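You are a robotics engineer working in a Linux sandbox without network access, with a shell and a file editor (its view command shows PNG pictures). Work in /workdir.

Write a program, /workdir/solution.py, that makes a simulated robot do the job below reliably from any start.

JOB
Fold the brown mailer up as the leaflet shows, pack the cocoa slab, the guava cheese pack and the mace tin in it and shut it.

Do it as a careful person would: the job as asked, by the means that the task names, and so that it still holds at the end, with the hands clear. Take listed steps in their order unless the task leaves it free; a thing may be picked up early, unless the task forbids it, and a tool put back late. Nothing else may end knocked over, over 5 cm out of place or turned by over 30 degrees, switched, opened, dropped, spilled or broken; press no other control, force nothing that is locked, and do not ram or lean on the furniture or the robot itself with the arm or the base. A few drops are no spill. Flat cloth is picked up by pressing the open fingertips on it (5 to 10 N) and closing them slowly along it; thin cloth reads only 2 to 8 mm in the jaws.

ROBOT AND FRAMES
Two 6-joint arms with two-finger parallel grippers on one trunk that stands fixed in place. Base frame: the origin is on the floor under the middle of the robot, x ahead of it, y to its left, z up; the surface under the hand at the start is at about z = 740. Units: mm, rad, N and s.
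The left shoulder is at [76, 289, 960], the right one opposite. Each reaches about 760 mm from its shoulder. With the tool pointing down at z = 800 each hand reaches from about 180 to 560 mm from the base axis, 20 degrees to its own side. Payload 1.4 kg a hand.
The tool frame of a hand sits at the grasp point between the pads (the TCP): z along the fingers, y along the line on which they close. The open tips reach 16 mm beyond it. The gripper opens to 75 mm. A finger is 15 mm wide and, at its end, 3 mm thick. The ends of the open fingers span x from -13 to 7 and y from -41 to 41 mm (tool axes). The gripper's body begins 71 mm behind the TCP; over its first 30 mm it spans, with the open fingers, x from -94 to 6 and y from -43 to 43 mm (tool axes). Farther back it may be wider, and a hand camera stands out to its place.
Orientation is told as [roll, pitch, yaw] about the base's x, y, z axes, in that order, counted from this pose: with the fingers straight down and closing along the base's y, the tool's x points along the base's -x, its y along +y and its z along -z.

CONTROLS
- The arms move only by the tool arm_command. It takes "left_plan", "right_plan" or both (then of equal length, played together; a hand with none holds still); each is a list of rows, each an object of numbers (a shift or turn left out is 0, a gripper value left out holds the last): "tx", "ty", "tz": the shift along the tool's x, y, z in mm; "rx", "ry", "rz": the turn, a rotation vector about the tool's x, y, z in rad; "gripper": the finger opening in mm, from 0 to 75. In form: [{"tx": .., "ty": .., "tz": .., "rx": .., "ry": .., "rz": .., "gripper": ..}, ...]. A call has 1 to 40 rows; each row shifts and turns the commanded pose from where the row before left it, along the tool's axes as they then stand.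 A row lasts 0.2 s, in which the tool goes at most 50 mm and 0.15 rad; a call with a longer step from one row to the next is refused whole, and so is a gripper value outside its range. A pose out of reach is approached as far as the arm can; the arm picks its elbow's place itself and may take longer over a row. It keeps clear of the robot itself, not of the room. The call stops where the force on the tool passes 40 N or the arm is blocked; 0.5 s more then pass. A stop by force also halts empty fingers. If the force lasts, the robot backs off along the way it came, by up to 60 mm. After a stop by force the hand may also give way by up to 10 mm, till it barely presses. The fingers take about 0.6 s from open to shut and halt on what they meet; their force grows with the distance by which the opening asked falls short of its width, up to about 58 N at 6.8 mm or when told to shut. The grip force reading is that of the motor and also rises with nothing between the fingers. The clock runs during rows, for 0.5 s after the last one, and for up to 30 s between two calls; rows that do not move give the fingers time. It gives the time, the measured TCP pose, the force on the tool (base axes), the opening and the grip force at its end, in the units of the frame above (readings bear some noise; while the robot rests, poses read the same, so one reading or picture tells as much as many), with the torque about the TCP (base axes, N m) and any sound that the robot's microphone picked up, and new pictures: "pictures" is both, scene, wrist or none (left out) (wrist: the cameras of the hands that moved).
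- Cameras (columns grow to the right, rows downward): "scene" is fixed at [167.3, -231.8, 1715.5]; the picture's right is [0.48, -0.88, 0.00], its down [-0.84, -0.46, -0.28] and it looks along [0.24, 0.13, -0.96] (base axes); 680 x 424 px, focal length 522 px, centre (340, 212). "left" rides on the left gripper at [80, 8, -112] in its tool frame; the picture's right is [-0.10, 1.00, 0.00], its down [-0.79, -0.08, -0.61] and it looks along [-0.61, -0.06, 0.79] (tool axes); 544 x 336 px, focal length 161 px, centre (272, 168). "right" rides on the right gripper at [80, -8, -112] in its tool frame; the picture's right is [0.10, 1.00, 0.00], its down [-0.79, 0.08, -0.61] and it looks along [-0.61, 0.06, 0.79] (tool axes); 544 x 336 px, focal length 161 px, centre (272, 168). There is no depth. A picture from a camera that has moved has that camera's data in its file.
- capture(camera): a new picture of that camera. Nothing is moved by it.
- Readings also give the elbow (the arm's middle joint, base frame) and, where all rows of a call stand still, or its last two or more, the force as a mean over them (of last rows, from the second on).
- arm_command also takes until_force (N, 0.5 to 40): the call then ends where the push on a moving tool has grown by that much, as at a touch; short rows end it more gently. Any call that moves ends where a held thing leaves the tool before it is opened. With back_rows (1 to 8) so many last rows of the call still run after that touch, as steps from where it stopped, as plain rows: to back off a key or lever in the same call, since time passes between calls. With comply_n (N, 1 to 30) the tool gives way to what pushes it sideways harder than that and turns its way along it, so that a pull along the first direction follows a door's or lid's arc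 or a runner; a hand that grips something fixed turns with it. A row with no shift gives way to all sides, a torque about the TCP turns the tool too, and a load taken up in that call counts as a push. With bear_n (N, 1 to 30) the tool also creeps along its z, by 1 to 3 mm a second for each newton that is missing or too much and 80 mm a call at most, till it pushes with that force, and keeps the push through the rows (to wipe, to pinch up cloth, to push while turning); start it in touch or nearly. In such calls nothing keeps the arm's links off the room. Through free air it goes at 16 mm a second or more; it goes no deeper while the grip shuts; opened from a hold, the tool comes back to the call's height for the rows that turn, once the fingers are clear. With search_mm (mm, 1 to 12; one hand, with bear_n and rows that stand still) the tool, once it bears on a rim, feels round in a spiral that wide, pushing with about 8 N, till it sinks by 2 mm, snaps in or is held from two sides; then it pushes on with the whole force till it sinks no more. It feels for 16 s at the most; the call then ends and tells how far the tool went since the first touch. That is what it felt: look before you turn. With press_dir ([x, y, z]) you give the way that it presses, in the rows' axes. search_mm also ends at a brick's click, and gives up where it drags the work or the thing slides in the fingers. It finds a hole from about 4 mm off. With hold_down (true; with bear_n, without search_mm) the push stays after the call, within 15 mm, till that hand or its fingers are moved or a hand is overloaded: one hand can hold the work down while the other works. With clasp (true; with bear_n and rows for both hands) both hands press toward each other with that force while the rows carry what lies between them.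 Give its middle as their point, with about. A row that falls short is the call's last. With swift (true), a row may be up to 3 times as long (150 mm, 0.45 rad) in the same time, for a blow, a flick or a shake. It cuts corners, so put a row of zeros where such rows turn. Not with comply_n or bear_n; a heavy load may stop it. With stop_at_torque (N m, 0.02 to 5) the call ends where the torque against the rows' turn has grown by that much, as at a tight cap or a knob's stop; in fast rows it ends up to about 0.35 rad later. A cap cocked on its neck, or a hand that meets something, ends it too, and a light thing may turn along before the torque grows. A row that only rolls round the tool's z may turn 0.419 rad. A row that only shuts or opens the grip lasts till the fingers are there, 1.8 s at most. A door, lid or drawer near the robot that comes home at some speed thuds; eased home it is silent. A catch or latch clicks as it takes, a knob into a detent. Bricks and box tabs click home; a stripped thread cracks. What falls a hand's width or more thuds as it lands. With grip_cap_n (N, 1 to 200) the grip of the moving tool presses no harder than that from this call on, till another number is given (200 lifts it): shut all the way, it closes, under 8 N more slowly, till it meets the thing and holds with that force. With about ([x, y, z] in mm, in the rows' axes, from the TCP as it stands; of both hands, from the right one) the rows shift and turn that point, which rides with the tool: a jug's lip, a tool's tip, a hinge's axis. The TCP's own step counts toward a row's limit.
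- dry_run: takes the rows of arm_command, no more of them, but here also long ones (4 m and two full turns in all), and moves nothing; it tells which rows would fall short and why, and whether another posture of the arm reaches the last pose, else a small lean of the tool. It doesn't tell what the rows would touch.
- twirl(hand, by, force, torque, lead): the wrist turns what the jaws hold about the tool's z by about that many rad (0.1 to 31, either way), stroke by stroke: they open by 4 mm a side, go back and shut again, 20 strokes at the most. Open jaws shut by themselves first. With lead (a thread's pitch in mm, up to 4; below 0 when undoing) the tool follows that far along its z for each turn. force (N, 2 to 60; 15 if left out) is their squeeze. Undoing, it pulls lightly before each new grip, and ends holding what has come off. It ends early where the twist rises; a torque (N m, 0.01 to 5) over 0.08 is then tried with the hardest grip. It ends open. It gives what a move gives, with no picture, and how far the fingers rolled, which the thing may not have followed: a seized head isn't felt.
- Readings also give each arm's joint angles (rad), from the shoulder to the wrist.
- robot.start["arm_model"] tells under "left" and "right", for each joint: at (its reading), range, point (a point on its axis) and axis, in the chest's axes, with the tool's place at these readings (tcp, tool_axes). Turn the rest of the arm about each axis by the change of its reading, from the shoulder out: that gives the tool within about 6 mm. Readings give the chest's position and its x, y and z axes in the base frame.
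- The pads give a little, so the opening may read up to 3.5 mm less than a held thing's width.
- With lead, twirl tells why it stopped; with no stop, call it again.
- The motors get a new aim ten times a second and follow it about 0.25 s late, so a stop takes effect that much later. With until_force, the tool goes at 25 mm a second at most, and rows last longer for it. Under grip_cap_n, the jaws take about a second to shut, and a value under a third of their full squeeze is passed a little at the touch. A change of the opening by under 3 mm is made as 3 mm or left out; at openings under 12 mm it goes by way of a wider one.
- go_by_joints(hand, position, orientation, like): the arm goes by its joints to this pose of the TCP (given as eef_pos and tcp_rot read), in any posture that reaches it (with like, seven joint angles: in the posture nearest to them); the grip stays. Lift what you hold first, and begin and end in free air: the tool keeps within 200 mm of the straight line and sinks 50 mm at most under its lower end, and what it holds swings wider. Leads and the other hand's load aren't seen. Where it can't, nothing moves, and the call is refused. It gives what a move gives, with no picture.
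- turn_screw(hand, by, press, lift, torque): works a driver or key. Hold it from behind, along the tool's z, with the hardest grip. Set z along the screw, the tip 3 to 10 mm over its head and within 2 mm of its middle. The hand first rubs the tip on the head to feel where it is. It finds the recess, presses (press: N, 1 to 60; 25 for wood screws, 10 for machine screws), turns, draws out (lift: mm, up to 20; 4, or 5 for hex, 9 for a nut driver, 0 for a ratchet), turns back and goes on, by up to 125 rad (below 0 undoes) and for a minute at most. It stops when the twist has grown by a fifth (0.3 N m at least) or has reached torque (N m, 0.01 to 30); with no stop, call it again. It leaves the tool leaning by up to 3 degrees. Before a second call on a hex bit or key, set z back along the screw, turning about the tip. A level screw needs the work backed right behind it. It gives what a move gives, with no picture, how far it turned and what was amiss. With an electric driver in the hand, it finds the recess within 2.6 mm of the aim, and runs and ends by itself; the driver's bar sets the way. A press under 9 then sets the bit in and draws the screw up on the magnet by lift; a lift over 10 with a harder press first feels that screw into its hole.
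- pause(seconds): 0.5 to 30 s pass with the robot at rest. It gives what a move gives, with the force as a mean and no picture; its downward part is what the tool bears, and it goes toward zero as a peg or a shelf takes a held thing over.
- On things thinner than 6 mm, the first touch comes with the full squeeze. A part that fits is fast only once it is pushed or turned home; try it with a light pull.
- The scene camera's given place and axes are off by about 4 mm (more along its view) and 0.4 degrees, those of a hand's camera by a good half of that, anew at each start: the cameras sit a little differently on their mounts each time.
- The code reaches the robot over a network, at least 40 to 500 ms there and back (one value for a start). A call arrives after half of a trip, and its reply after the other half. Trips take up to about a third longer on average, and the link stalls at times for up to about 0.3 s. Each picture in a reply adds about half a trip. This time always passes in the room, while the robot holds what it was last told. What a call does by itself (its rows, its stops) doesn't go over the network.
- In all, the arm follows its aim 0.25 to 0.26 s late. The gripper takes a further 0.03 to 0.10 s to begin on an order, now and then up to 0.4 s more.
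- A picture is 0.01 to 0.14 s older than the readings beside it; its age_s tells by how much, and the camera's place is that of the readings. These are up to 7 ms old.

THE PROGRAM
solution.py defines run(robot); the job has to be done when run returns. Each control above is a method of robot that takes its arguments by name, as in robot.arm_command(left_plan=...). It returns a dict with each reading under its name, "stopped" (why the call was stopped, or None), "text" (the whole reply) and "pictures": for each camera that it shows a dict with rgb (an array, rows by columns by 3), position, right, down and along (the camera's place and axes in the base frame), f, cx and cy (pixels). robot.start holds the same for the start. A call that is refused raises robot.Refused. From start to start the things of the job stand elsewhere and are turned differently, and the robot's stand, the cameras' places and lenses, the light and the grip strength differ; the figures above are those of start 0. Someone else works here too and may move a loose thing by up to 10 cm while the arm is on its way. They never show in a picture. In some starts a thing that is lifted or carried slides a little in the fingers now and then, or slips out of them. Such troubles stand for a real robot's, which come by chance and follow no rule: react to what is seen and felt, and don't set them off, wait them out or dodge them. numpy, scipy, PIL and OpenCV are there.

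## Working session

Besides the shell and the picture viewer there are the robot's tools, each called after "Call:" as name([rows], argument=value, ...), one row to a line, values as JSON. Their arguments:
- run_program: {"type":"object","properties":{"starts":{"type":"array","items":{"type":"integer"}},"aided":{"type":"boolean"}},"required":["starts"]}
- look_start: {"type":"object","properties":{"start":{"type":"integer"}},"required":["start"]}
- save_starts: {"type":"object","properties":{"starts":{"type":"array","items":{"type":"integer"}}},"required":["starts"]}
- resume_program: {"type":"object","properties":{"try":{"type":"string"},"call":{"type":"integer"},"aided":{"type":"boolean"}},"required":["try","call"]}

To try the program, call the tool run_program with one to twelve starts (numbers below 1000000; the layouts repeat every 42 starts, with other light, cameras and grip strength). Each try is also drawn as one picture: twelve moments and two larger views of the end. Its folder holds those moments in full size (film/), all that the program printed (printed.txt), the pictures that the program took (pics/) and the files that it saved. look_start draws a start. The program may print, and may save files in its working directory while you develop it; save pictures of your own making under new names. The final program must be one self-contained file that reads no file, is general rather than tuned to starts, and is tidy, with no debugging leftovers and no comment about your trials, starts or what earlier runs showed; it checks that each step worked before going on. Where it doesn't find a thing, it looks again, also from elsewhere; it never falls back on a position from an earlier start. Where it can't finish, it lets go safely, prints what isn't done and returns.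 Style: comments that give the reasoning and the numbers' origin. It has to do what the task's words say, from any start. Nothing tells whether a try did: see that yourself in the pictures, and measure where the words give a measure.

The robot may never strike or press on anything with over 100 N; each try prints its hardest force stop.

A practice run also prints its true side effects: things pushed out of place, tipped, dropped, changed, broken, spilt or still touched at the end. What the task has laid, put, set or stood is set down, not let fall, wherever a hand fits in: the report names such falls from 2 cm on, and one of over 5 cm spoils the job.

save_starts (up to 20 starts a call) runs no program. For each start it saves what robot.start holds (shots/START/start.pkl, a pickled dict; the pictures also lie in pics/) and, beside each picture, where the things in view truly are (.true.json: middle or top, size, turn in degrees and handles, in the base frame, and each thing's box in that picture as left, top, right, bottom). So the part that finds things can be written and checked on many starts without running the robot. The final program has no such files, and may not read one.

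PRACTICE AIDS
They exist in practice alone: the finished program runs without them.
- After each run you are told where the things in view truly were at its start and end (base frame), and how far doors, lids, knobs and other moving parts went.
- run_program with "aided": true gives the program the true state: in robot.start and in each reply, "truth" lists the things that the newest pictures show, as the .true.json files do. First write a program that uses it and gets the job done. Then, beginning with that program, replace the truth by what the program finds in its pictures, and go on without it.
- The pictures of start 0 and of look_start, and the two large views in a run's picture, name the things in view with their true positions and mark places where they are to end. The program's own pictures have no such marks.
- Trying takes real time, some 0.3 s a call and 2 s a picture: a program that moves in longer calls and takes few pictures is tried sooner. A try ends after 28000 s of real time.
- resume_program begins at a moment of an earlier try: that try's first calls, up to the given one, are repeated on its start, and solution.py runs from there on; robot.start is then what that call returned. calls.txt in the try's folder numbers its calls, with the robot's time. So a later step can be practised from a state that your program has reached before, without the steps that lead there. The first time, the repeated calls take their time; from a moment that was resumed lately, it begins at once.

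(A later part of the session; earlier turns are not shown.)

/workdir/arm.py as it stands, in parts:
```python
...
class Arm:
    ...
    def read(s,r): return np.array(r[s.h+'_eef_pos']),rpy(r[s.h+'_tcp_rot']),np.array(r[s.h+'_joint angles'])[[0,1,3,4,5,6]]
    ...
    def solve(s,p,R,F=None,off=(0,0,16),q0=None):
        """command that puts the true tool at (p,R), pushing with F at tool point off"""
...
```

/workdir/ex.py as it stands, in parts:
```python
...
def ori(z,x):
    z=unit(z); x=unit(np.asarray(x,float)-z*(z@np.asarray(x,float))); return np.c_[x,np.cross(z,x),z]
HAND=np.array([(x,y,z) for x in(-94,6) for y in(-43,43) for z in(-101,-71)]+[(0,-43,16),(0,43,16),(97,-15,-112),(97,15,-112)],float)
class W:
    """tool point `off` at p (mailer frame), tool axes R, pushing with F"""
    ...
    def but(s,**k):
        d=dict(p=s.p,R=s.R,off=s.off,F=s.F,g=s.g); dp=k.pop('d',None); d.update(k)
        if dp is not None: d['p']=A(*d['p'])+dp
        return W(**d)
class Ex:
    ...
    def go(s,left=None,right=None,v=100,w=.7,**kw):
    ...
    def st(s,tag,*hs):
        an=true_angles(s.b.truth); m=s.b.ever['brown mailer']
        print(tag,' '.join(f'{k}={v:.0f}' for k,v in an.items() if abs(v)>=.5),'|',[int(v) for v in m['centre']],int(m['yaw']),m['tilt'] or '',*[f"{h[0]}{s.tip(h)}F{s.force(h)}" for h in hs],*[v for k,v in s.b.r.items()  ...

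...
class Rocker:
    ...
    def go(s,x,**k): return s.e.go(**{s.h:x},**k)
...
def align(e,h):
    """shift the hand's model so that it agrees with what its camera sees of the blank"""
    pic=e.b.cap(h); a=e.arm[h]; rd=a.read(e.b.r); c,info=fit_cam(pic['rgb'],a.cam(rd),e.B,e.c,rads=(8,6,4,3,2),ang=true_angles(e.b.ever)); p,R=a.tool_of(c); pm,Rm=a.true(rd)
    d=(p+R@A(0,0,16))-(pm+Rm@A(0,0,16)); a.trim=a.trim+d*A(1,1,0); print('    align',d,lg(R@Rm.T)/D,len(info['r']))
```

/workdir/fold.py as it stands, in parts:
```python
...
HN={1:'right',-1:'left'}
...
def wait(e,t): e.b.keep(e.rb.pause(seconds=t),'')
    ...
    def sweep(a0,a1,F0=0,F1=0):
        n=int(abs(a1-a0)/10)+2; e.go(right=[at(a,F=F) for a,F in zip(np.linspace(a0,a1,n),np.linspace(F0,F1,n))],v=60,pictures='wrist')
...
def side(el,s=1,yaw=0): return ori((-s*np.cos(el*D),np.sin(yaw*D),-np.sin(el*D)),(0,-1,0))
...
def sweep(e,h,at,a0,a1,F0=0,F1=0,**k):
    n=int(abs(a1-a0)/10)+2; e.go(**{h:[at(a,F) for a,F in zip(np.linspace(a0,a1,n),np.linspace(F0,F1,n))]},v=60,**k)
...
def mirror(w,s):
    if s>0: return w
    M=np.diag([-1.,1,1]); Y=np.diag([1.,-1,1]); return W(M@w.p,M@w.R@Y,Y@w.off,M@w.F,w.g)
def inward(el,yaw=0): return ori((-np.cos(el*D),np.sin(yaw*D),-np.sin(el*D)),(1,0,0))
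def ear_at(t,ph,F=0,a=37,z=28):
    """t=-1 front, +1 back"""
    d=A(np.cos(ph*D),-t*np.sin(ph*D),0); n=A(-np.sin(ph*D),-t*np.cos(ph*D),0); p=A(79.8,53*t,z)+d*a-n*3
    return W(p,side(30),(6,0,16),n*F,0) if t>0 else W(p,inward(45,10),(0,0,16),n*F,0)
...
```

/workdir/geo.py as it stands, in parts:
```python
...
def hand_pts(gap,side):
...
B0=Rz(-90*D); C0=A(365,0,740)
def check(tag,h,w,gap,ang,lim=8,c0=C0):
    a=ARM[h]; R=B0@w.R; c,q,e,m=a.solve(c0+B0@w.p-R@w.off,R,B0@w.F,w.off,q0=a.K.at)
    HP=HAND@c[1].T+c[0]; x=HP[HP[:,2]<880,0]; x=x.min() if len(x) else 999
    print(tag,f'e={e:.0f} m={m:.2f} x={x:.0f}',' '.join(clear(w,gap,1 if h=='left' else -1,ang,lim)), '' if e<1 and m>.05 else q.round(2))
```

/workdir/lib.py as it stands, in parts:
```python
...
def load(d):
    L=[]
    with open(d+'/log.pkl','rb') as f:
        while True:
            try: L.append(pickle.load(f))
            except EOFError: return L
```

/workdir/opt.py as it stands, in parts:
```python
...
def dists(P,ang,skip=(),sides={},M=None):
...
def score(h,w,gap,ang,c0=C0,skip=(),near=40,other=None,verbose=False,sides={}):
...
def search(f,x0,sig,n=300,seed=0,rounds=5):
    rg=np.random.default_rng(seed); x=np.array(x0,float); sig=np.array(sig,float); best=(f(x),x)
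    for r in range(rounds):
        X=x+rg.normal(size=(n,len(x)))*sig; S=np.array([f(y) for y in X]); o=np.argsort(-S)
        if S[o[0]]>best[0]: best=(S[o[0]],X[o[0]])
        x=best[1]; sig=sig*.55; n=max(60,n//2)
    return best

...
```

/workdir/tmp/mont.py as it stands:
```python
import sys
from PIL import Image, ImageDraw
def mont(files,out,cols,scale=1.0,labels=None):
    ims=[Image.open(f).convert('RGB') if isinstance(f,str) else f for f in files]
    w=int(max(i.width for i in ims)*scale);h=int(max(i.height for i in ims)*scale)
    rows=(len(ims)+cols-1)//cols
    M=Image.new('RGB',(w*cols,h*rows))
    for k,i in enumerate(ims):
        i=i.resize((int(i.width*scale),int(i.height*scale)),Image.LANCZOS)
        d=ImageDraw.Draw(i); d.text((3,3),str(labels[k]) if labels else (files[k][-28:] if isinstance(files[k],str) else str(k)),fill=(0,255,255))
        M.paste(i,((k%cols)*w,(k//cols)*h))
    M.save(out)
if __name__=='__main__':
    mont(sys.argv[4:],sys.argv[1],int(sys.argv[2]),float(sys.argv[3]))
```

```bash
cd /workdir && cat lib.py arm.py geo.py opt.py; cat tmp/c7.py; cat tmp/last.sh; ls runs/041_start34 runs/041_start34/pics | head -50
```

```text
import numpy as np, pickle, os
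from scipy.spatial.transform import Rotation as Rot
R0=np.diag([-1.,1,-1]); D=np.pi/180
def rv(v): return Rot.from_rotvec(np.asarray(v,float)).as_matrix()
def lg(R): return Rot.from_matrix(R).as_rotvec()
def Rz(a): return rv([0,0,a])
def Rx(a): return rv([a,0,0])
def Ry(a): return rv([0,a,0])
def rpy(r): return Rot.from_euler('xyz',r).as_matrix()@R0
def torpy(R): return Rot.from_matrix(R@R0).as_euler('xyz')
def A(*a): return np.array(a,float)
class Kin:
    def __init__(s,m,chest=(0,0,960)):
        k=[0,1,3,4,5,6]
        s.at=np.array(m['at'])[k]; s.rng=np.array(m['range'])[k]; s.pt=np.array(m['point'])[k]+chest
        s.ax=np.array(m['axis'])[k]; s.ax/=np.linalg.norm(s.ax,axis=1)[:,None]
        s.p=np.array(m['tcp'])+chest; U,_,V=np.linalg.svd(np.array(m['tool_axes']).T); s.R=U@V
        s.K=[np.array([[0,-a[2],a[1]],[a[2],0,-a[0]],[-a[1],a[0],0]]) for a in s.ax]
    def fk(s,q,full=False):
        R=np.eye(3); t=np.zeros(3); P=[];X=[]
        for i in range(6):
            P.append(R@s.pt[i]+t); X.append(R@s.ax[i])
            a=q[i]-s.at[i]; Q=np.eye(3)+np.sin(a)*s.K[i]+(1-np.cos(a))*s.K[i]@s.K[i]
            t=t+R@(s.pt[i]-Q@s.pt[i]); R=R@Q
        p=R@s.p+t
        return (p,R@s.R,np.array(P),np.array(X)) if full else (p,R@s.R)
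    def jac(s,q):
        p,R,P,X=s.fk(q,True); return np.vstack([np.cross(X,p-P).T,X.T])
    def ik(s,p,R,q=None,n=40):
        q=np.array(s.at if q is None else q)
        for _ in range(n):
            p0,Rr,P,X=s.fk(q,True); e=np.r_[p-p0,200*lg(R@Rr.T)]
            if np.linalg.norm(e)<.05: break
            J=np.vstack([np.cross(X,p0-P).T,200*X.T])
            dq=np.linalg.solve(J.T@J+20*np.eye(6),J.T@e); dq*=min(1,.4/np.abs(dq).max())
            q=np.clip(q+dq,s.rng[:,0],s.rng[:,1])
        return q,np.linalg.norm(e)
class Bot:
    def __init__(s,robot,cmd=None):
        s.rb=robot; s.r=robot.start; s.log=[]; s.n=0; s.pics={}
        s.cmd=cmd or {h:s.pose(h) for h in('left','right')}
        s.f=open('log.txt','w'); s.keep(s.r,'start')
    def say(s,*a): print(*a,file=s.f); s.f.flush()
    def pose(s,h): return np.array(s.r[h+'_eef_pos']),rpy(s.r[h+'_tcp_rot'])
    def keep(s,r,tag):
        if 'left_eef_pos' in r: s.r=r
        s.pics.update(r.get('pictures') or {})
        if 'truth' in r: s.truth={t['name'].replace('brown mailer ',''):t for t in r['truth']}; s.ever={**getattr(s,'ever',{}),**s.truth}
        d=dict(r); d['tag']=tag; d['cmd']={h:(v[0].copy(),v[1].copy()) for h,v in s.cmd.items()}; d['state']=s.r if 'left_eef_pos' not in r else None
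        if d['state']: d['state']={k:v for k,v in d['state'].items() if k!='pictures'}
        with open('log.pkl','ab') as f: pickle.dump(d,f)
        s.n+=1
    def move(s,left=None,right=None,v=120,w=.6,tag='',**kw):
        """left/right: lists of (p,R[,grip]) waypoints of equal length"""
        W={h:x for h,x in(('left',left),('right',right)) if x is not None}
        W={h:(x if isinstance(x,list) else [x]) for h,x in W.items()}
        cur=dict(s.cmd); rows={h:[] for h in W}; poses={h:[] for h in W}
        for k in range(len(next(iter(W.values())))):
            n=1
            for h in W:
                p,R=W[h][k][:2]
                n=max(n,int(np.ceil(np.linalg.norm(p-cur[h][0])/(v*.2)-1e-6)),int(np.ceil(np.linalg.norm(lg(cur[h][1].T@R))/(w*.2)-1e-6)))
            for h in W:
                p,R=W[h][k][:2]; p0,Ra=cur[h]; r=lg(Ra.T@R)/n; d=(p-p0)/n
                for i in range(n):
                    t=Ra.T@d; row=dict(zip(('tx','ty','tz','rx','ry','rz'),map(float,np.r_[t,r])))
                    if len(W[h][k])>2 and W[h][k][2] is not None and i==0: row['gripper']=float(W[h][k][2])
                    Ra=Ra@rv(r); rows[h].append(row); poses[h].append((p0+d*(i+1),Ra))
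                cur[h]=(np.array(p,float),R)
        N=len(next(iter(rows.values()))); pics=kw.pop('pictures',None)
        for i in range(0,N,40):
            k=dict(kw)
            if pics and i+40>=N: k['pictures']=pics
            r=s.rb.arm_command(**{h+'_plan':rows[h][i:i+40] for h in W},**k)
            for h in W: s.cmd[h]=poses[h][min(i+40,N)-1]
            s.keep(r,tag)
            s.say(f"#{s.n-1} t={r['time_s']} {tag}",*[f"{h[0]}: p={r[h+'_eef_pos']} e={np.round(s.cmd[h][0]-r[h+'_eef_pos'],1).tolist()} F={r[h+'_force']} g={r[h+'_finger_gap']}" for h in W],r['stopped'] or '',{k:v for k,v in r.items() if 'sound' in k or 'short' in k} or '')
            for h in W:
                if r['stopped'] or any(k.startswith(h+' hand') for k in r): s.cmd[h]=s.pose(h); print('RESYNC',tag,h,r['stopped'],[(k,v) for k,v in r.items() if k.startswith(h+' hand')])
            if r['stopped']: break
        return r
    def cap(s,c,tag=''):
        r=s.rb.capture(camera=c); s.keep(r,tag); return r['pictures'][c]
    def angles(s): return ' '.join(f"{''.join(w[0] for w in n.split()) if ' ' in n else n}={t['now']:.0f}" for n,t in sorted(s.truth.items()) if 'now' in t)
def load(d):
    L=[]
    with open(d+'/log.pkl','rb') as f:
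        while True:
            try: L.append(pickle.load(f))
            except EOFError: return L
from vis import *
from scipy.optimize import least_squares
KP=A(80,80,80,12,12,12)
PRIOR=np.r_[.02,.015,.02,.05,.04,.04, 12,5,5, 2,2,2.5, .005,.005,.005, .003,.003]
class Arm:
    def __init__(s,h,start):
        s.h=h; s.s=1 if h=='left' else -1; s.K=Kin(start['arm_model'][h]); s.x=np.zeros(17)
        c=Cam.of(start['pictures'][h]); s.cam0=c; s.mR=rpy(start[h+'_tcp_rot']).T@c.R; s.mp=A(80,8*s.s,-112)
        s.q=s.K.at.copy(); s.trim=np.zeros(3)
    def read(s,r): return np.array(r[s.h+'_eef_pos']),rpy(r[s.h+'_tcp_rot']),np.array(r[s.h+'_joint angles'])[[0,1,3,4,5,6]]
    def dq(s,q,x=None):
        x=s.x if x is None else x
        p,R,P,X=s.K.fk(q,True); c=p+R@A(-44,0,-110); d=x[:6].copy()
        for i in(3,4): d[i]+=(.007+x[12+i])*X[i]@np.cross((c-P[i])/1000,A(0,0,-10))
        return d
    def true(s,rd,x=None):
        x=s.x if x is None else x; p,R,q=rd
        p0,Ra=s.K.fk(q); p1,Rb=s.K.fk(q+s.dq(q,x)); dR=Rb@Ra.T
        return p1+dR@(p-p0)+x[6:9]+s.trim,dR@R
    def cam(s,rd,x=None):
        x=s.x if x is None else x; p,R=s.true(rd,x)
        return s.cam0.moved(p+R@(s.mp+x[9:12]),R@s.mR@rv(x[12:15]))
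    def tool_of(s,cam):
        R=cam.R@(s.mR@rv(s.x[12:15])).T; return cam.p-R@(s.mp+s.x[9:12]),R
    def solve(s,p,R,F=None,off=(0,0,16),q0=None):
        """command that puts the true tool at (p,R), pushing with F at tool point off"""
        if F is not None: F=np.asarray(F,float); p=p+.55*(F-R[:,2]*(F@R[:,2]))
        q,e=s.K.ik(p-s.x[6:9]-s.trim,R,s.q if q0 is None else q0)
        qc=q-s.dq(q)
        if F is not None:
            F=np.asarray(F,float); qc=qc+s.K.jac(q).T@np.r_[F,np.cross(R@A(*off),F)]/1000/KP
        m=min((qc-s.K.rng[:,0]).min(),(s.K.rng[:,1]-qc).min(),qc[2]-.12)
        return s.K.fk(qc),q,e,m
    def tips(s,rgb,gap):
        c=s.cam0.moved(s.mp,s.mR); out=[]
        for y in([-1,1] if gap>20 else [0]):
            P=A(6,y*(gap/2+1.7),16); a=apex(rgb,c.px(P))
            if a is not None: out.append((P,a))
        return out
    def calibrate(s,views,tips):
        """views: (reading, measured camera, information matrix)"""
        Ws=[]
        for rd,c,H in views:
            t=c.R@s.mR.T@(A(0,0,-20)-s.mp); G=np.eye(6); G[:3,3:]=-.01*np.cross(np.eye(3),t)
            C=G@np.linalg.inv(H/10)@G.T+np.diag(A(.8,.8,.7,.35,.35,.3)**2); Ws.append(np.linalg.inv(np.linalg.cholesky(C)))
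        t0=s.mR.T@(A(0,0,-20)-s.mp)
        def res(x):
            r=[x/PRIOR]
            for (rd,c,H),W in zip(views,Ws):
                m=s.cam(rd,x); r.append(W@np.r_[c.p+c.R@t0-m.p-m.R@t0,100*lg(c.R@m.R.T)])
            c=s.cam0.moved(s.mp+x[9:12],s.mR@rv(x[12:15]))
            for P,a in tips: r.append((c.px(P)-a)/(.15*np.sqrt(len(tips))))
            return np.concatenate(r)
        f=least_squares(res,s.x,loss='soft_l1',f_scale=2,x_scale=PRIOR,max_nfev=15); s.x=f.x; return f
from ex import *
S_=A(0,15,35,50,58,63,72); XE=A(-6,-22,-42,-60,-78,-95,-95)
def hand_pts(gap,side):
    P=[];T=[]
    for s in np.r_[0:20:2.5,20:72.1:4]:
        xe=np.interp(s,S_,XE); th=np.interp(s,[0,35,70],[2.5,8,23])
        for x in np.linspace(xe,6,int((6-xe)/4)+2):
            for k in(-1,1):
                for y in(0,th/2,th): P.append((x,k*(gap/2+y),16-s)); T.append('tip' if s<12 else 'finger')
    for x in np.linspace(-94,6,21):
        for y in np.linspace(-43,43,18):
            for z in np.linspace(-101,-56,10):
                if x in(-94,6) or abs(y)==43 or z in(-101,-56): P.append((x,y,z)); T.append('body')
    for z in np.arange(-195,-100,5):
        for a in np.arange(0,360,12)*D: P.append((-44+33*np.cos(a),33*np.sin(a),z)); T.append('wrist')
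    for x in np.arange(0,100,4):
        for a in np.arange(0,360,45)*D: r=7 if x<70 else 15; P.append((x,8*side+r*np.cos(a),-118+r*np.sin(a))); T.append('cam')
    return np.array(P),np.array(T)
_C={}
def cloud(w,gap,side):
    k=(round(gap),side)
    if k not in _C: _C[k]=hand_pts(*k)
    P,T=_C[k]; return (P-w.off)@w.R.T+w.p,T
def poly_d(p,poly):
    a=np.array(poly,float); b=np.roll(a,-1,0); e=b-a; d=p[:,None]-a; t=np.clip((d*e).sum(-1)/(e*e).sum(-1),0,1)
    dist=np.linalg.norm(d-t[...,None]*e,axis=-1).min(1)
    with np.errstate(all='ignore'): c=((a[:,1]>p[:,None,1])!=(b[:,1]>p[:,None,1]))&(d[...,0]<e[:,0]*d[...,1]/e[:,1])
    return np.where(c.sum(1)%2==1,0,dist)
def clear(w,gap,side,ang,lim=8):
    P,T=cloud(w,gap,side); out=[]
    for n,(R,t) in frames(ang).items():
        Q=(P-t)@R; m=np.abs(Q[:,2])<lim+3
        if not m.any(): continue
        d=np.hypot(poly_d(Q[m,:2],PAN[n][3]),np.maximum(np.abs(Q[m,2])-1.4,0))
        for part in('tip','finger','body','wrist','cam'):
            k=T[m]==part
            if k.any() and d[k].min()<lim: out.append(f'{n}/{part}:{d[k].min():.0f}')
    k=T!='tip'
    if P[k,2].min()<lim: out.append(f'table/{T[k][P[k,2].argmin()]}:{P[k,2].min():.0f}')
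    return out
ST=pickle.load(open('/workdir/shots/34/start.pkl','rb')); ARM={h:Arm(h,ST) for h in('left','right')}
B0=Rz(-90*D); C0=A(365,0,740)
def check(tag,h,w,gap,ang,lim=8,c0=C0):
    a=ARM[h]; R=B0@w.R; c,q,e,m=a.solve(c0+B0@w.p-R@w.off,R,B0@w.F,w.off,q0=a.K.at)
    HP=HAND@c[1].T+c[0]; x=HP[HP[:,2]<880,0]; x=x.min() if len(x) else 999
    print(tag,f'e={e:.0f} m={m:.2f} x={x:.0f}',' '.join(clear(w,gap,1 if h=='left' else -1,ang,lim)), '' if e<1 and m>.05 else q.round(2))
from geo import *
from scipy.optimize import minimize
GR={}
for n,v in PAN.items():
    p=np.array(v[3],float); lo=p.min(0)-40; sh=(p.max(0)+40-lo).astype(int)+1
    g=np.stack(np.meshgrid(np.arange(sh[0]),np.arange(sh[1]),indexing='ij'),-1).reshape(-1,2)+lo
    GR[n]=(lo,poly_d(g,p).reshape(sh))
def dists(P,ang,skip=(),sides={},M=None):
    d=P[:,2].copy(); who=np.full(len(P),-1)
    for k,(n,(R,t)) in enumerate(frames(ang).items()):
        if n in skip: continue
        Q=(P-t)@R; lo,G=GR[n]; ij=np.clip(np.rint(Q[:,:2]-lo).astype(int),0,np.array(G.shape)-1)
        e=np.hypot(G[ij[:,0],ij[:,1]],np.maximum(np.abs(Q[:,2])-1.4,0))
        if n in sides: e=np.where((G[ij[:,0],ij[:,1]]<2)&M,np.clip(Q[:,2]*sides[n]-1.4,-40,None),e)
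        who[e<d]=k; d=np.minimum(d,e)
    return d,who
def score(h,w,gap,ang,c0=C0,skip=(),near=40,other=None,verbose=False,sides={}):
    side=1 if h=='left' else -1; P,T=cloud(w,gap,side); d,who=dists(P,ang,skip,sides,np.linalg.norm(P-w.p,axis=1)<100)
    s=np.linalg.norm(P-w.p,axis=1); m=s>10; c=d[m]/np.minimum(1,s[m]/near); i=c.argmin()
    a=ARM[h]; R=B0@w.R; cm,q,e,mg=a.solve(c0+B0@w.p-R@w.off,R,B0@w.F,w.off,q0=a.K.at)
    HP=HAND@cm[1].T+cm[0]; ko=np.maximum(HP[:,0]-177,HP[:,2]-870).min()
    sc=dict(clear=c[i],joint=mg*100-e*3,keep=ko)
    if other is not None:
        from scipy.spatial import cKDTree
        sc['other']=cKDTree(other).query(P[::3])[0].min()/3
    if verbose: return {k:round(float(v)) for k,v in sc.items()},(NAMES+['table'])[who[m][i]],str(T[m][i])
    return min(sc.values())
def search(f,x0,sig,n=300,seed=0,rounds=5):
    rg=np.random.default_rng(seed); x=np.array(x0,float); sig=np.array(sig,float); best=(f(x),x)
    for r in range(rounds):
        X=x+rg.normal(size=(n,len(x)))*sig; S=np.array([f(y) for y in X]); o=np.argsort(-S)
        if S[o[0]]>best[0]: best=(S[o[0]],X[o[0]])
        x=best[1]; sig=sig*.55; n=max(60,n//2)
    return best

def cmdcloud(h,w,gap,c0=C0):
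    a=ARM[h]; R=B0@w.R; cm,q,e,mg=a.solve(c0+B0@w.p-R@w.off,R,B0@w.F,w.off,q0=a.K.at)
    P=cloud(W(cm[0],cm[1],(0,0,0)),gap,1 if h=='left' else -1)[0]
    J=a.K.fk(a.K.ik(*cm,q)[0],True)[2]; fa=np.linspace(J[2],J[3],12)
    return np.r_[P,np.concatenate([fa+35*d for d in np.r_[np.eye(3),-np.eye(3)]])]
def apart(wl,gl,wr,gr):
    from scipy.spatial import cKDTree
    return round(cKDTree(cmdcloud('left',wl,gl)).query(cmdcloud('right',wr,gr)[::2])[0].min()),round(cKDTree(cloud(wl,gl,1)[0]).query(cloud(wr,gr,-1)[0][::2])[0].min())
import sys; sys.path.insert(0,'/workdir')
from opt import *
base={'front':86,'back':88,'innerR':24,'innerL':24,'fearR':-26,'fearL':-26,'wingR':18,'bearR':-14}
def pose(t,ph,x,a=40,z=13):
    d=A(np.cos(ph*D),-t*np.sin(ph*D),0); n=A(-np.sin(ph*D),-t*np.cos(ph*D),0); p=A(79.8,53*t,z)+d*a-n*4
    el,yaw,roll=x*D; zt=A(-np.cos(el)*np.cos(yaw),np.cos(el)*np.sin(yaw),-np.sin(el))
    return W(p,ori(zt,(np.sin(yaw),np.cos(yaw),0))@Rz(np.pi+roll))
for t,n,x0s in((1,'bearR',([35,-25,0],[45,-20,-40],[45,-20,40])),(-1,'fearR',([40,35,0],[45,30,-60],[45,30,60]))):
  def sc(x,v=False):
    o=[]
    for ph in((-14 if t>0 else -26),25,70):
        an={**base,n:ph}
        if t<0: an['bearR']=40
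        o.append(score('right',pose(t,ph,A(*x)),0,an,sides={n:-1},verbose=v))
    return o if v else min(o)
  for x0 in x0s:
    s,x=search(sc,x0,[10,12,25],n=40,rounds=3); print(n,round(s),x.round(),pose(t,0,x).R[:,2].round(2).tolist(),pose(t,0,x).R[:,0].round(2).tolist(),sc(x,True))
#!/bin/bash
# usage: last.sh N COLS SCALE [glob]
cd /workdir; d=$(ls -d runs/* | sort -t/ -k2 -n | tail -1); echo $d; python3 tmp/mont.py tmp/m.png $2 $3 $(ls $d/pics/*${4}.png | tail -$1)
runs/041_start34:
calls.txt
film
film.png
log.pkl
log.txt
pics
printed.txt
solution.py

runs/041_start34/pics:
121_right.json
121_right.png
121_scene.json
121_scene.png
123_right.json
123_right.png
125_right.json
125_right.png
129_right.json
129_right.png
131_right.json
131_right.png
133_right.json
133_right.png
134_right.json
134_right.png
135_right.json
135_right.png
139_right.json
139_right.png
139_scene.json
139_scene.png
```

View /workdir/start0/pics/000_scene.png

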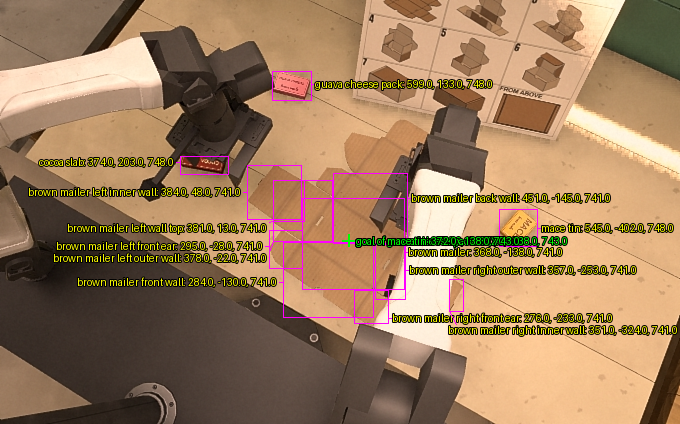

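```bash
cd /workdir && python3 - <<'E'
import re
s=open('fold.py').read()
i=s.index('def ear_at'); 
s=s[:i]+'''def ear_at(t,ph,F=0,a=40,z=13):
    """t=-1 front, +1 back"""
    d=A(np.cos(ph*D),-t*np.sin(ph*D),0); n=A(-np.sin(ph*D),-t*np.cos(ph*D),0); p=A(79.8,53*t,z)+d*a-n*3
    if t>0: return W(p,side(40,1,-8),(6,0,16),n*F,0)
    return W(p,Rz(np.interp(ph,[-30,90],[-5,50])*D)@ori((-.45,.5,-.74),(1,0,0)),(6,0,16),n*F,0)
def both_at(u,g,F=0): return W((u,0,20),inward(45),(0,0,16),(-F,0,0),g)
def pre_ears(e,s):
    h=HN[s]; G=lambda x,**k: e.go(**{h:[mirror(w,s) for w in x]},**k)
    for t,a0 in((1,-38),(-1,-50)):
        at=lambda a,F=0:mirror(ear_at(t,a,F),s)
        w=ear_at(t,a0); G([w.but(d=(50,0,45))],v=150); align(e,h); G([w.but(d=(20,0,12)),w],v=80)
        for a,b,F0,F1 in((a0,10,0,.5),(10,40,.5,1.5),(40,70,1.5,2),(70,95,2,2.5)):
            sweep(e,h,at,a,b,F0,F1,pictures='wrist'); e.st(f'ear{t} {b}',h)
        wait(e,2); G([ear_at(t,80),ear_at(t,80).but(d=(60,0,45))],v=120,pictures='wrist'); e.st('rest')
def ears(e,s):
    h=HN[s]; G=lambda x,**k: e.go(**{h:[mirror(w,s) for w in x]},**k)
    G([both_at(135,52).but(d=(0,0,20))],pictures='wrist'); e.st('pre')
    G([both_at(120,52),both_at(100,42,1),both_at(80,32,3),both_at(62,38,4)],v=40,pictures='wrist'); e.st('in',h)
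    G([both_at(54,46,3),both_at(49,54,3),both_at(46,60,2),both_at(44,66,2)],v=20,pictures='wrist'); e.st('top',h); wait(e,15)
    G([both_at(50,50),both_at(62,38),both_at(100,38),both_at(130,38).but(d=(0,0,30))],v=50,pictures='both'); e.st('ears done')
'''
open('fold.py','w').write(s)
E
cat > tmp/c8.py <<'E'
import sys; sys.path.insert(0,'/workdir')
from opt import *
from fold import *
base={'front':83,'back':88,'innerR':24,'innerL':24,'fearR':-26,'fearL':-26,'wingR':18,'bearR':-14}
for t,n in((1,'bearR'),(-1,'fearR')):
    for ph in(-45,-20,10,40,70,95):
        an={**base,n:max(ph,base[n])}
        if t<0: an['bearR']=40
        check(f'{n} {ph}','right',ear_at(t,ph,1.5),0,an)
for u,g,ph in((120,52,45),(100,42,60),(80,32,90),(62,38,120),(49,54,140),(44,66,150)):
    check(f'both {u}','right',both_at(u,g,2),g,{**base,'fearR':ph,'bearR':ph})
E
python3 tmp/c8.py
```

```text
bearR -45 e=0 m=0.66 x=372  
bearR -20 e=0 m=0.66 x=357 bearR/tip:6 bearR/finger:6 
bearR 10 e=0 m=0.65 x=336 bearR/tip:2 bearR/finger:5 outerR/tip:8 
bearR 40 e=0 m=0.64 x=318 bearR/tip:1 bearR/finger:8 outerR/tip:7 innerR/body:5 
bearR 70 e=0 m=0.64 x=307 bearR/tip:0 outerR/tip:7 
bearR 95 e=0 m=0.64 x=306 base/tip:7 bearR/tip:0 bearR/finger:3 wingR/body:0 
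fearR -45 e=0 m=0.19 x=169  
fearR -20 e=0 m=0.17 x=182 fearR/tip:0 fearR/finger:1 
fearR 10 e=0 m=0.21 x=198 fearR/tip:0 fearR/finger:3 
fearR 40 e=0 m=0.33 x=219 fearR/tip:0 fearR/finger:4 
fearR 70 e=0 m=0.20 x=238 fearR/tip:0 fearR/finger:0 
fearR 95 e=0 m=0.02 x=247 front/finger:4 fearR/tip:0 fearR/finger:0 [ 0.4  0.5  2.4 -0.1  0.9 -2. ]
both 120 e=0 m=0.76 x=323 fearR/tip:3 fearR/finger:1 bearR/tip:5 bearR/finger:4 wingR/finger:0 wingR/body:0 
both 100 e=0 m=0.78 x=323 fearR/tip:0 fearR/finger:0 bearR/tip:0 bearR/finger:0 wingR/finger:0 wingR/body:0 
both 80 e=0 m=0.79 x=323 fearR/tip:0 fearR/finger:0 bearR/tip:0 bearR/finger:0 wingR/finger:2 wingR/body:0 wingR/wrist:7 
both 62 e=0 m=0.81 x=324 fearR/tip:0 fearR/finger:0 bearR/tip:0 bearR/finger:0 innerR/cam:8 wingR/finger:1 wingR/body:0 wingR/wrist:5 
both 49 e=0 m=0.83 x=324 lid/finger:4 fearR/tip:0 fearR/finger:0 bearR/tip:0 bearR/finger:0 wingR/finger:0 wingR/body:0 wingR/wrist:7 
both 44 e=0 m=0.83 x=324 front/finger:7 back/finger:2 lid/finger:0 fearR/tip:0 fearR/finger:0 bearR/tip:0 bearR/finger:0 wingR/finger:0 wingR/body:0 wingR/wrist:8 
```

```bash
cd /workdir && cat > tmp/c9.py <<'E'
import sys; sys.path.insert(0,'/workdir')
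from opt import *
from fold import *
base={'front':83,'back':88,'innerR':24,'innerL':24,'fearR':45,'fearL':-26,'wingR':18,'bearR':-14}
def pose(t,ph,x,a=40,z=13):
    d=A(np.cos(ph*D),-t*np.sin(ph*D),0); n=A(-np.sin(ph*D),-t*np.cos(ph*D),0); p=A(79.8,53*t,z)+d*a-n*6
    el,yaw,roll=x*D; zt=A(-np.cos(el)*np.cos(yaw),np.cos(el)*np.sin(yaw),-np.sin(el))
    return W(p,ori(zt,(0,0,-1))@Rz(roll))
for phs in((50,90),(90,120,152),(50,90,120,152)):
  def sc(x,v=False):
    o=[score('right',pose(1,ph,A(*x)),0,{**base,'bearR':ph},sides={'bearR':-1},verbose=v,skip=('fearR',)) for ph in phs]
    return o if v else min(o)
  for x0 in ([40,20,15],[40,20,-15]):
    s,x=search(sc,x0,[8,12,15],n=40,rounds=3); R=pose(1,0,x).R; print(phs,round(s),x.round(),R[:,2].round(2).tolist(),R[:,0].round(2).tolist(),[(o[0]['clear'],o[1],o[2]) for o in sc(x,True)])
def sq(u,v,g): return W((u,v-g/2,18),inward(38),(0,0,16),g=g)
for u,v,g,ph in((125,-18,60,45),(100,-18,60,60),(80,-18,60,90),(55,-18,55,125),(30,-24,34,145),(28,-29,28,152)):
    check(f'sq {u}','right',sq(u,v,g),g,{**base,'fearR':ph,'bearR':90})
E
python3 tmp/c9.py
```

```text
(50, 90) 0 [40. 20. 15.] [-0.72, 0.26, -0.64] [0.49, -0.46, -0.74] [(0, 'wingR', 'finger'), (0, 'wingR', 'finger')]
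(50, 90) 0 [37. 37. 14.] [-0.63, 0.48, -0.61] [0.32, -0.56, -0.77] [(0, 'wingR', 'finger'), (0, 'wingR', 'finger')]
(90, 120, 152) 0 [35. 15. -1.] [-0.79, 0.22, -0.57] [0.56, -0.13, -0.82] [(0, 'wingR', 'body'), (0, 'wingR', 'body'), (0, 'lid', 'body')]
(90, 120, 152) 0 [ 41.  14. -10.] [-0.74, 0.18, -0.65] [0.67, 0.01, -0.75] [(0, 'wingR', 'body'), (0, 'wingR', 'body'), (0, 'lid', 'body')]
(50, 90, 120, 152) 0 [35. 13. -1.] [-0.8, 0.19, -0.57] [0.56, -0.11, -0.82] [(0, 'wingR', 'finger'), (0, 'wingR', 'body'), (0, 'wingR', 'body'), (0, 'wingR', 'body')]
(50, 90, 120, 152) 0 [34. 23.  0.] [-0.76, 0.32, -0.56] [0.51, -0.23, -0.83] [(0, 'wingR', 'finger'), (0, 'wingR', 'body'), (0, 'wingR', 'body'), (0, 'lid', 'body')]
sq 125 e=0 m=0.57 x=274 fearR/tip:7 
sq 100 e=0 m=0.57 x=274 fearR/tip:0 fearR/finger:0 
sq 80 e=0 m=0.58 x=274 fearR/tip:0 fearR/finger:0 innerR/cam:8 
sq 55 e=0 m=0.61 x=277 fearR/tip:0 fearR/finger:0 innerR/cam:0 
sq 30 e=0 m=0.66 x=281 front/tip:1 front/finger:0 front/body:3 fearR/tip:1 fearR/finger:0 fearR/body:4 innerR/cam:0 
sq 28 e=0 m=0.66 x=279 front/tip:0 front/finger:0 front/body:2 fearR/tip:1 fearR/finger:0 fearR/body:3 innerR/cam:1 
```

```bash
cd /workdir && cat > tmp/c10.py <<'E'
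import sys; sys.path.insert(0,'/workdir')
from opt import *
from fold import *
from scipy import ndimage
base={'front':85,'back':88,'innerR':24,'innerL':24,'fearR':-26,'fearL':-26,'wingR':18,'bearR':-14}
LO=A(-120,-220,-20); SH=(150,150,110); ST_=3.
G=np.stack(np.meshgrid(*[np.arange(n) for n in SH],indexing='ij'),-1).reshape(-1,3)*ST_+LO
P,T=hand_pts(0,-1); P=P[np.r_[np.nonzero(T=='tip')[0][::2],np.nonzero(T=='finger')[0][::3],np.nonzero(T=='body')[0][::2],np.nonzero((T=='wrist')|(T=='cam'))[0][::2]]]-A(0,0,16)
S=np.linalg.norm(P,axis=1); P=P[S>12]; S=S[S>12]
grid=[(el,yaw,roll) for el in range(30,86,5) for yaw in range(-60,121,10) for roll in range(-180,180,10)]
def Rof(x):
    el,yaw,roll=A(*x)*D; return ori((-np.cos(el)*np.cos(yaw),np.cos(el)*np.sin(yaw),-np.sin(el)),(0,0,-1))@Rz(roll)
RS=np.array([Rof(x) for x in grid]); out={}
for t,n in((1,'bearR'),(-1,'fearR')):
    an=dict(base)
    if t<0: an['bearR']=80
    DF=dists(G,an,skip=(n,))[0].reshape(SH)
    for ph in(-20,10,40,70,100,125,150):
        d=A(np.cos(ph*D),-t*np.sin(ph*D),0); nn=A(-np.sin(ph*D),-t*np.cos(ph*D),0); p=A(79.8,53*t,13)+d*40-nn*7
        sc=[]
        for R in RS:
            Q=P@R.T+p; ij=np.clip(np.rint((Q-LO)/ST_).astype(int),0,np.array(SH)-1); c=DF[ij[:,0],ij[:,1],ij[:,2]]
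            q=Q-A(79.8,53*t,0); a=q@d; w=q@nn; m=(a>0)&(a<50)&(Q[:,2]<np.minimum(65,76-a*.52))&(Q[:,2]>22)&(S<90)
            sc.append(min(c.min(),(-w[m]).min() if m.any() else 99))
        sc=np.array(sc); 
        for i in np.nonzero(sc>3)[0]:
            a=ARM['right']; R=B0@RS[i]; cm,q,e,mg=a.solve(C0+B0@p-R@A(0,0,16),R,B0@nn*2,A(0,0,16),q0=a.K.at)
            HP=HAND@cm[1].T+cm[0]; sc[i]=min(sc[i],mg*60-e*3,np.maximum(HP[:,0]-177,HP[:,2]-870).min())
        out[t,ph]=sc; o=np.argsort(-sc)[:6]; print(n,ph,(sc>4).sum(),[(grid[i],round(sc[i])) for i in o],flush=True)
pickle.dump((grid,RS,out),open('tmp/c10.pkl','wb'))
E
time timeout 570 python3 tmp/c10.py
```

```text
bearR -20 280 [((35, 0, 80), 16), ((35, -20, 80), 16), ((35, -10, 80), 16), ((40, -20, 80), 15), ((40, -10, 80), 14), ((40, 0, 80), 13)]
bearR 10 439 [((40, -30, 70), 14), ((45, -30, 70), 13), ((45, -30, 60), 13), ((35, -20, 80), 13), ((40, -10, 70), 13), ((40, -30, 80), 13)]
bearR 40 432 [((40, -30, 80), 13), ((35, -20, 80), 13), ((35, -30, 80), 13), ((40, -20, 80), 13), ((45, -20, 80), 13), ((45, -30, 80), 13)]
bearR 70 230 [((40, 40, 70), 13), ((40, 50, 70), 13), ((45, 60, 80), 13), ((45, 40, 80), 13), ((40, 60, 70), 13), ((40, 30, 80), 12)]
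bearR 100 116 [((40, 50, 80), 13), ((40, 60, 70), 12), ((35, 30, 80), 11), ((45, 40, 90), 10), ((35, 60, 60), 10), ((30, 40, 70), 10)]
bearR 125 43 [((35, 50, 80), 9), ((30, 40, 80), 9), ((30, 50, 80), 9), ((30, 50, 70), 8), ((45, 50, 90), 8), ((50, 50, 100), 8)]
bearR 150 13 [((60, 30, -60), 6), ((60, 40, -60), 6), ((65, 40, -70), 6), ((55, 30, -50), 6), ((40, 30, -30), 5), ((65, 50, -70), 5)]
fearR -20 412 [((50, 80, -70), 11), ((50, 60, -60), 10), ((50, 70, -60), 10), ((45, 60, -50), 10), ((50, 120, -110), 10), ((55, 60, -60), 9)]
fearR 10 979 [((60, 60, 100), 12), ((50, 50, 90), 12), ((40, 90, -100), 11), ((40, 100, -100), 11), ((30, 90, -90), 11), ((45, 20, -70), 11)]
fearR 40 1298 [((50, 60, 90), 13), ((50, 40, 90), 13), ((50, 70, 80), 13), ((50, 50, 90), 13), ((40, 90, 70), 13), ((50, 80, 80), 13)]
fearR 70 703 [((40, 50, 70), 13), ((50, 30, 90), 13), ((40, 40, 70), 13), ((45, 50, 80), 13), ((40, 60, 70), 13), ((50, 40, 80), 13)]
fearR 100 231 [((35, 50, 70), 10), ((35, 50, 50), 10), ((35, 50, 40), 10), ((35, 50, 60), 10), ((35, 60, 40), 10), ((35, 60, 50), 10)]
fearR 125 70 [((35, 40, 30), 10), ((30, 40, 50), 9), ((35, 40, 40), 9), ((40, 40, 40), 8), ((30, 40, 60), 8), ((30, 40, 70), 7)]
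fearR 150 71 [((40, 20, 20), 8), ((45, 20, 20), 8), ((45, 10, 20), 8), ((50, 20, 20), 8), ((50, 10, 20), 7), ((55, 20, 20), 7)]
real	1m31.375s
user	1m33.026s
sys	0m1.534s
```

```bash
cd /workdir && cat > tmp/c11.py <<'E'
import sys; sys.path.insert(0,'/workdir')
from lib import *
grid,RS,out=pickle.load(open('tmp/c10.pkl','rb'))
for t in(1,-1):
  for phs in((-20,10,40,70,100,125),(-20,10,40,70,100,125,150),(70,100,125,150)):
    I=[np.nonzero(out[t,p]>3)[0] for p in phs]; cost=lambda k:(1/(np.minimum(out[t,phs[k]][I[k]],10)))*60
    C=cost(0); B=[]
    for k in range(1,len(phs)):
        tr=np.einsum('aij,bij->ab',RS[I[k-1]],RS[I[k]]); d=np.arccos(np.clip((tr-1)/2,-1,1))/D
        M=C[:,None]+(d/15)**2; B.append(M.argmin(0)); C=M.min(0)+cost(k)
    j=C.argmin(); path=[j]
    for b in B[::-1]: j=b[j]; path.append(j)
    path=path[::-1]; print(t,round(C.min()),[(phs[k],grid[I[k][j]],round(out[t,phs[k]][I[k][j]])) for k,j in enumerate(path)])
E
python3 tmp/c11.py
```

```text
1 39 [(-20, (40, 0, 80), 13), (10, (45, 10, 80), 11), (40, (45, 10, 80), 12), (70, (40, 20, 80), 12), (100, (35, 30, 80), 11), (125, (30, 40, 80), 9)]
1 53 [(-20, (40, 0, 80), 13), (10, (45, 10, 80), 11), (40, (45, 10, 80), 12), (70, (40, 20, 80), 12), (100, (35, 30, 80), 11), (125, (30, 40, 80), 9), (150, (30, 50, 80), 4)]
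1 32 [(70, (40, 50, 80), 11), (100, (40, 50, 80), 13), (125, (35, 50, 80), 9), (150, (30, 50, 80), 4)]
-1 42 [(-20, (50, 40, 120), 9), (10, (50, 50, 100), 10), (40, (45, 50, 90), 10), (70, (40, 50, 80), 11), (100, (35, 50, 70), 10), (125, (30, 40, 70), 7)]
-1 55 [(-20, (50, 30, 110), 7), (10, (50, 40, 90), 10), (40, (45, 40, 80), 10), (70, (40, 50, 60), 10), (100, (35, 50, 40), 10), (125, (35, 40, 30), 10), (150, (40, 20, 20), 8)]
-1 30 [(70, (35, 50, 50), 10), (100, (35, 50, 40), 10), (125, (35, 40, 30), 10), (150, (40, 20, 20), 8)]
```

```bash
cd /workdir && python3 - <<'E'
s=open('fold.py').read()
i=s.index('def ear_at'); 
s=s[:i]+'''def aim(el,yaw,roll):
    el,yaw,roll=el*D,yaw*D,roll*D; return ori((-np.cos(el)*np.cos(yaw),np.cos(el)*np.sin(yaw),-np.sin(el)),(0,0,-1))@Rz(roll)
EARS={1:A((-20,40,0,80),(40,45,10,80),(70,40,20,80),(100,35,30,80),(125,32,45,80),(150,30,50,80)),
 -1:A((-20,50,30,110),(10,50,40,90),(40,45,40,80),(70,40,50,60),(100,35,50,40),(125,35,40,30),(150,40,20,20))}
def ear_at(t,ph,F=0,a=39,z=13):
    """t=-1 front, +1 back"""
    d=A(np.cos(ph*D),-t*np.sin(ph*D),0); n=A(-np.sin(ph*D),-t*np.cos(ph*D),0); p=A(79.8,53*t,z)+d*a-n*6
    return W(p,aim(*[np.interp(ph,EARS[t][:,0],EARS[t][:,k]) for k in(1,2,3)]),(0,0,16),n*F,0)
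def ear(e,s,t,top=150):
    h=HN[s]; G=lambda x,**k: e.go(**{h:[mirror(w,s) for w in x]},**k); a0=-30 if t>0 else -45
    at=lambda a,F=0:mirror(ear_at(t,a,F),s)
    w=ear_at(t,a0); G([w.but(d=(50,0,45))],v=150,pictures='wrist'); align(e,h); G([w.but(d=(20,0,12)),w],v=80)
    for a,b,F0,F1 in((a0,15,0,1),(15,50,1,1.8),(50,95,1.8,2.5),(95,top,2.5,3.5)):
        sweep(e,h,at,a,b,F0,F1,pictures='wrist'); e.st(f'ear{t} {b}',h)
    wait(e,15); sweep(e,h,at,top,70,2,0); G([ear_at(t,70).but(d=(60,0,45))],v=120,pictures='both'); e.st('rest')
'''
open('fold.py','w').write(s)
E
cat > solution.py <<'E'
import sys; sys.path.insert(0,'/workdir')
from fold import *
def run(robot):
    e=Ex(robot,34); e.b.cap('right'); ear(e,1,1); ear(e,1,-1)
E
```

```text
(no output)
```

Call:
resume_program(try="040_start34", call=88, aided=true)

```text
start 34: the program ran to its end; ended at 293 s after 21 calls; force stops 0; side effects: spice mailer left side is still touched; picture: runs/042_start34/film.png
truly, at the start (base frame, mm): brown mailer middle [341.0, 49.0, 741.0], turned -81.0 degrees; cocoa slab middle [543.0, 255.0, 748.0], turned -61.0 degrees; brown mailer inside top [345.0, 50.0, 743.0], turned -81.0 degrees; guava cheese pack middle [552.0, 411.0, 748.0], turned -31.0 degrees; mace tin middle [595.0, -233.0, 748.0], turned -163.0 degrees; brown mailer right wall top middle [365.0, -101.0, 741.0], turned to -0.0 degrees (shut 90.0, open 0.0); brown mailer right outer wall middle [359.0, -65.0, 741.0], turned to -0.0 degrees (shut 90.0, open 0.0); brown mailer right front ear middle [276.0, -65.0, 741.0], turned to -0.0 degrees (shut 90.0, open 0.0); brown mailer right inner wall middle [370.0, -135.0, 741.0], turned to -0.0 degrees (shut 90.0, open 0.0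); brown mailer right back ear middle [439.0, -39.0, 741.0], turned to 0.0 degrees (shut 90.0, open 0.0); brown mailer front wall middle [259.0, 36.0, 741.0], turned to 0.0 degrees (shut 90.0, open 0.0); brown mailer left inner wall middle [313.0, 234.0, 741.0], turned to -0.0 degrees (shut 90.0, open 0.0); brown mailer left wall top middle [318.0, 199.0, 741.0], turned to -0.0 degrees (shut 90.0, open 0.0); brown mailer left outer wall middle [324.0, 164.0, 741.0], turned to -0.0 degrees (shut 90.0, open 0.0); brown mailer back wall middle [425.0, 62.0, 741.0], turned to -0.0 degrees (shut 90.0, open 0.0); brown mailer left front ear middle [244.0, 138.0, 741.0], turned to -0.0 degrees (shut 90.0, open 0.0)
truly, at the end (base frame, mm): brown mailer middle [366.0, 11.0, 741.0], turned -87.0 degrees; cocoa slab middle [543.0, 255.0, 748.0], turned -61.0 degrees; brown mailer inside top [370.0, 11.0, 743.0], turned -87.0 degrees; guava cheese pack middle [552.0, 411.0, 748.0], turned -31.0 degrees; mace tin middle [595.0, -233.0, 748.0], turned -163.0 degrees; brown mailer left wall top middle [357.0, 163.0, 741.0], turned to 0.5 degrees (shut 90.0, open 0.0); brown mailer left outer wall middle [359.0, 127.0, 741.0], turned to -0.0 degrees (shut 90.0, open 0.0); brown mailer left inner wall middle [355.0, 195.0, 755.0], turned to 24.6 degrees (shut 90.0, open 0.0); brown mailer right inner wall middle [377.0, -173.0, 754.0], turned to 23.6 degrees (shut 90.0, open 0.0); brown mailer right wall top middle [375.0, -140.0, 742.0], turned to -0.5 degrees (shut 90.0, open 0.0); brown mailer left back ear middle [428.0, 117.0, 768.0], turned to -14.3 degrees (shut 90.0, open 0.0); brown mailer left front ear middle [291.0, 107.0, 769.0], turned to -26.1 degrees (shut 90.0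, open 0.0); brown mailer right outer wall middle [373.0, -105.0, 742.0], turned to 0.0 degrees (shut 90.0, open 0.0); brown mailer right front ear middle [334.0, -70.0, 777.0], turned to 90.7 degrees (shut 90.0, open 0.0); brown mailer right back ear middle [412.0, -64.0, 779.0], turned to 94.1 degrees (shut 90.0, open 0.0); brown mailer left lid wing middle [454.0, 112.0, 848.0], turned to 0.0 degrees (shut 90.0, open 0.0)
truly, parts that move: brown mailer right wall top turns from 90 (shut) to 0 (open) degrees: -0 at the start, -0.5 to -0 on the way, -0.5 at the end; brown mailer right outer wall turns from 90 (shut) to 0 (open) degrees: -0 at the start, -0 to 0.1 on the way, 0 at the end; brown mailer right front ear turns from 90 (shut) to 0 (open) degrees: -0 at the start, -26.2 to 151.7 on the way, 90.7 at the end; brown mailer right inner wall turns from 90 (shut) to 0 (open) degrees: -0 at the start, -0 to 23.6 on the way, 23.6 at the end; brown mailer right back ear turns from 90 (shut) to 0 (open) degrees: 0 at the start, -14.4 to 157.1 on the way, 94.1 at the end; brown mailer front wall turns from 90 (shut) to 0 (open) degrees: 0 at the start, 0 to 84.8 on the way, 76.2 at the end; brown mailer left inner wall turns from 90 (shut) to 0 (open) degrees: -0 at the start, -0 to 24.6 on the way, 24.6 at the end; brown mailer left wall top turns from 90 (shut) to 0 (open) degrees: -0 at the start, -0 to 0.5 on the way, 0.5 at the end
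    align [-3.3 -2.2  1.9] [ 0.4 -0.1 -0.6] 100
ear1 15 fearR=-26 bearR=15 topR=-0 innerR=24 wingR=18 fearL=-26 bearL=-14 topL=0 innerL=25 | [366, 11, 742] -87  r[118.1  48.1  11.3]F[ 0.5 -1.3  0.6]
ear1 50 fearR=-26 bearR=50 topR=-0 innerR=24 wingR=18 fearL=-26 bearL=-14 topL=0 innerL=25 | [366, 11, 741] -87  r[108.4  26.5  11.6]F[-0.5 -1.6  0.7]
ear1 95 back=86 fearR=-26 bearR=102 topR=-0 wingR=18 fearL=-26 bearL=-14 topL=0 innerL=25 | [366, 11, 742] -87  r[78.1 13.5 17.5]F[-1.4  0.4 -0.1]
ear1 150 front=82 back=67 fearR=-26 bearR=157 wingR=18 fearL=-26 bearL=-14 topL=0 innerL=25 | [366, 11, 741] -87  r[46.  38.4 26.8]F[-1.6  2.1 -1.1]
rest fearR=-26 bearR=94 topR=-0 innerR=24 wingR=18 fearL=-26 bearL=-14 topL=0 innerL=25 | [366, 11, 741] -87 
    align [5.1 3.1 3.4] [ 0.6  0.3 -0.7] 112
BODY right [123.1 -84.8  25. ] 160.0
BODY right [103.1 -84.8  13. ] 159.0
BODY right [103.1 -84.8  13. ] 159.0
RESYNC  right None [('right hand out of reach, approached as far as the arm can', "row 5 (row 5: the arm would meet the robot's body; short by 5.0 mm and 0.0 rad)")]
BODY right [103.1 -84.8  13. ] 159.0
BODY right [107.6 -81.   13. ] 164.0
BODY right [111.5 -76.5  13. ] 169.0
BODY right [114.6 -71.5  13. ] 174.0
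BODY right [117.  -66.1  13. ] 176.0
ear-1 15 front=82 fearR=15 bearR=94 topR=-0 innerR=24 fearL=-26 bearL=-14 topL=0 innerL=25 | [366, 11, 741] -87  r[119.2 -47.9  13.1]F[-0.5  1.  -0.4]
ear-1 50 front=84 fearR=49 bearR=94 topR=-0 innerR=24 fearL=-26 bearL=-14 topL=0 innerL=25 | [366, 11, 742] -87  r[107.6 -24.4  15. ]F[-0.4  0.8  1. ]
ear-1 95 front=85 fearR=102 bearR=94 topR=-0 innerR=24 fearL=-26 bearL=-14 topL=0 innerL=25 | [366, 11, 741] -87  r[ 76.9 -13.6  16.4]F[-1.1 -0.2  0.4]
ear-1 150 front=76 back=68 fearR=152 bearR=94 topR=-0 fearL=-26 bearL=-14 topL=0 innerL=25 | [366, 11, 741] -87  r[ 49.1 -31.5  10.8]F[-1.6 -2.8  0.2]
rest fearR=91 bearR=94 topR=-0 innerR=24 fearL=-26 bearL=-14 topL=0 innerL=25 | [366, 11, 741] -87
```

```bash
cd /workdir; tail -3 runs/042_start34/calls.txt; bash tmp/last.sh 8 3 0.9
```

```text
107 287.8 s pause
108 291.0 s arm_command
109 292.6 s arm_command
runs/042_start34
```

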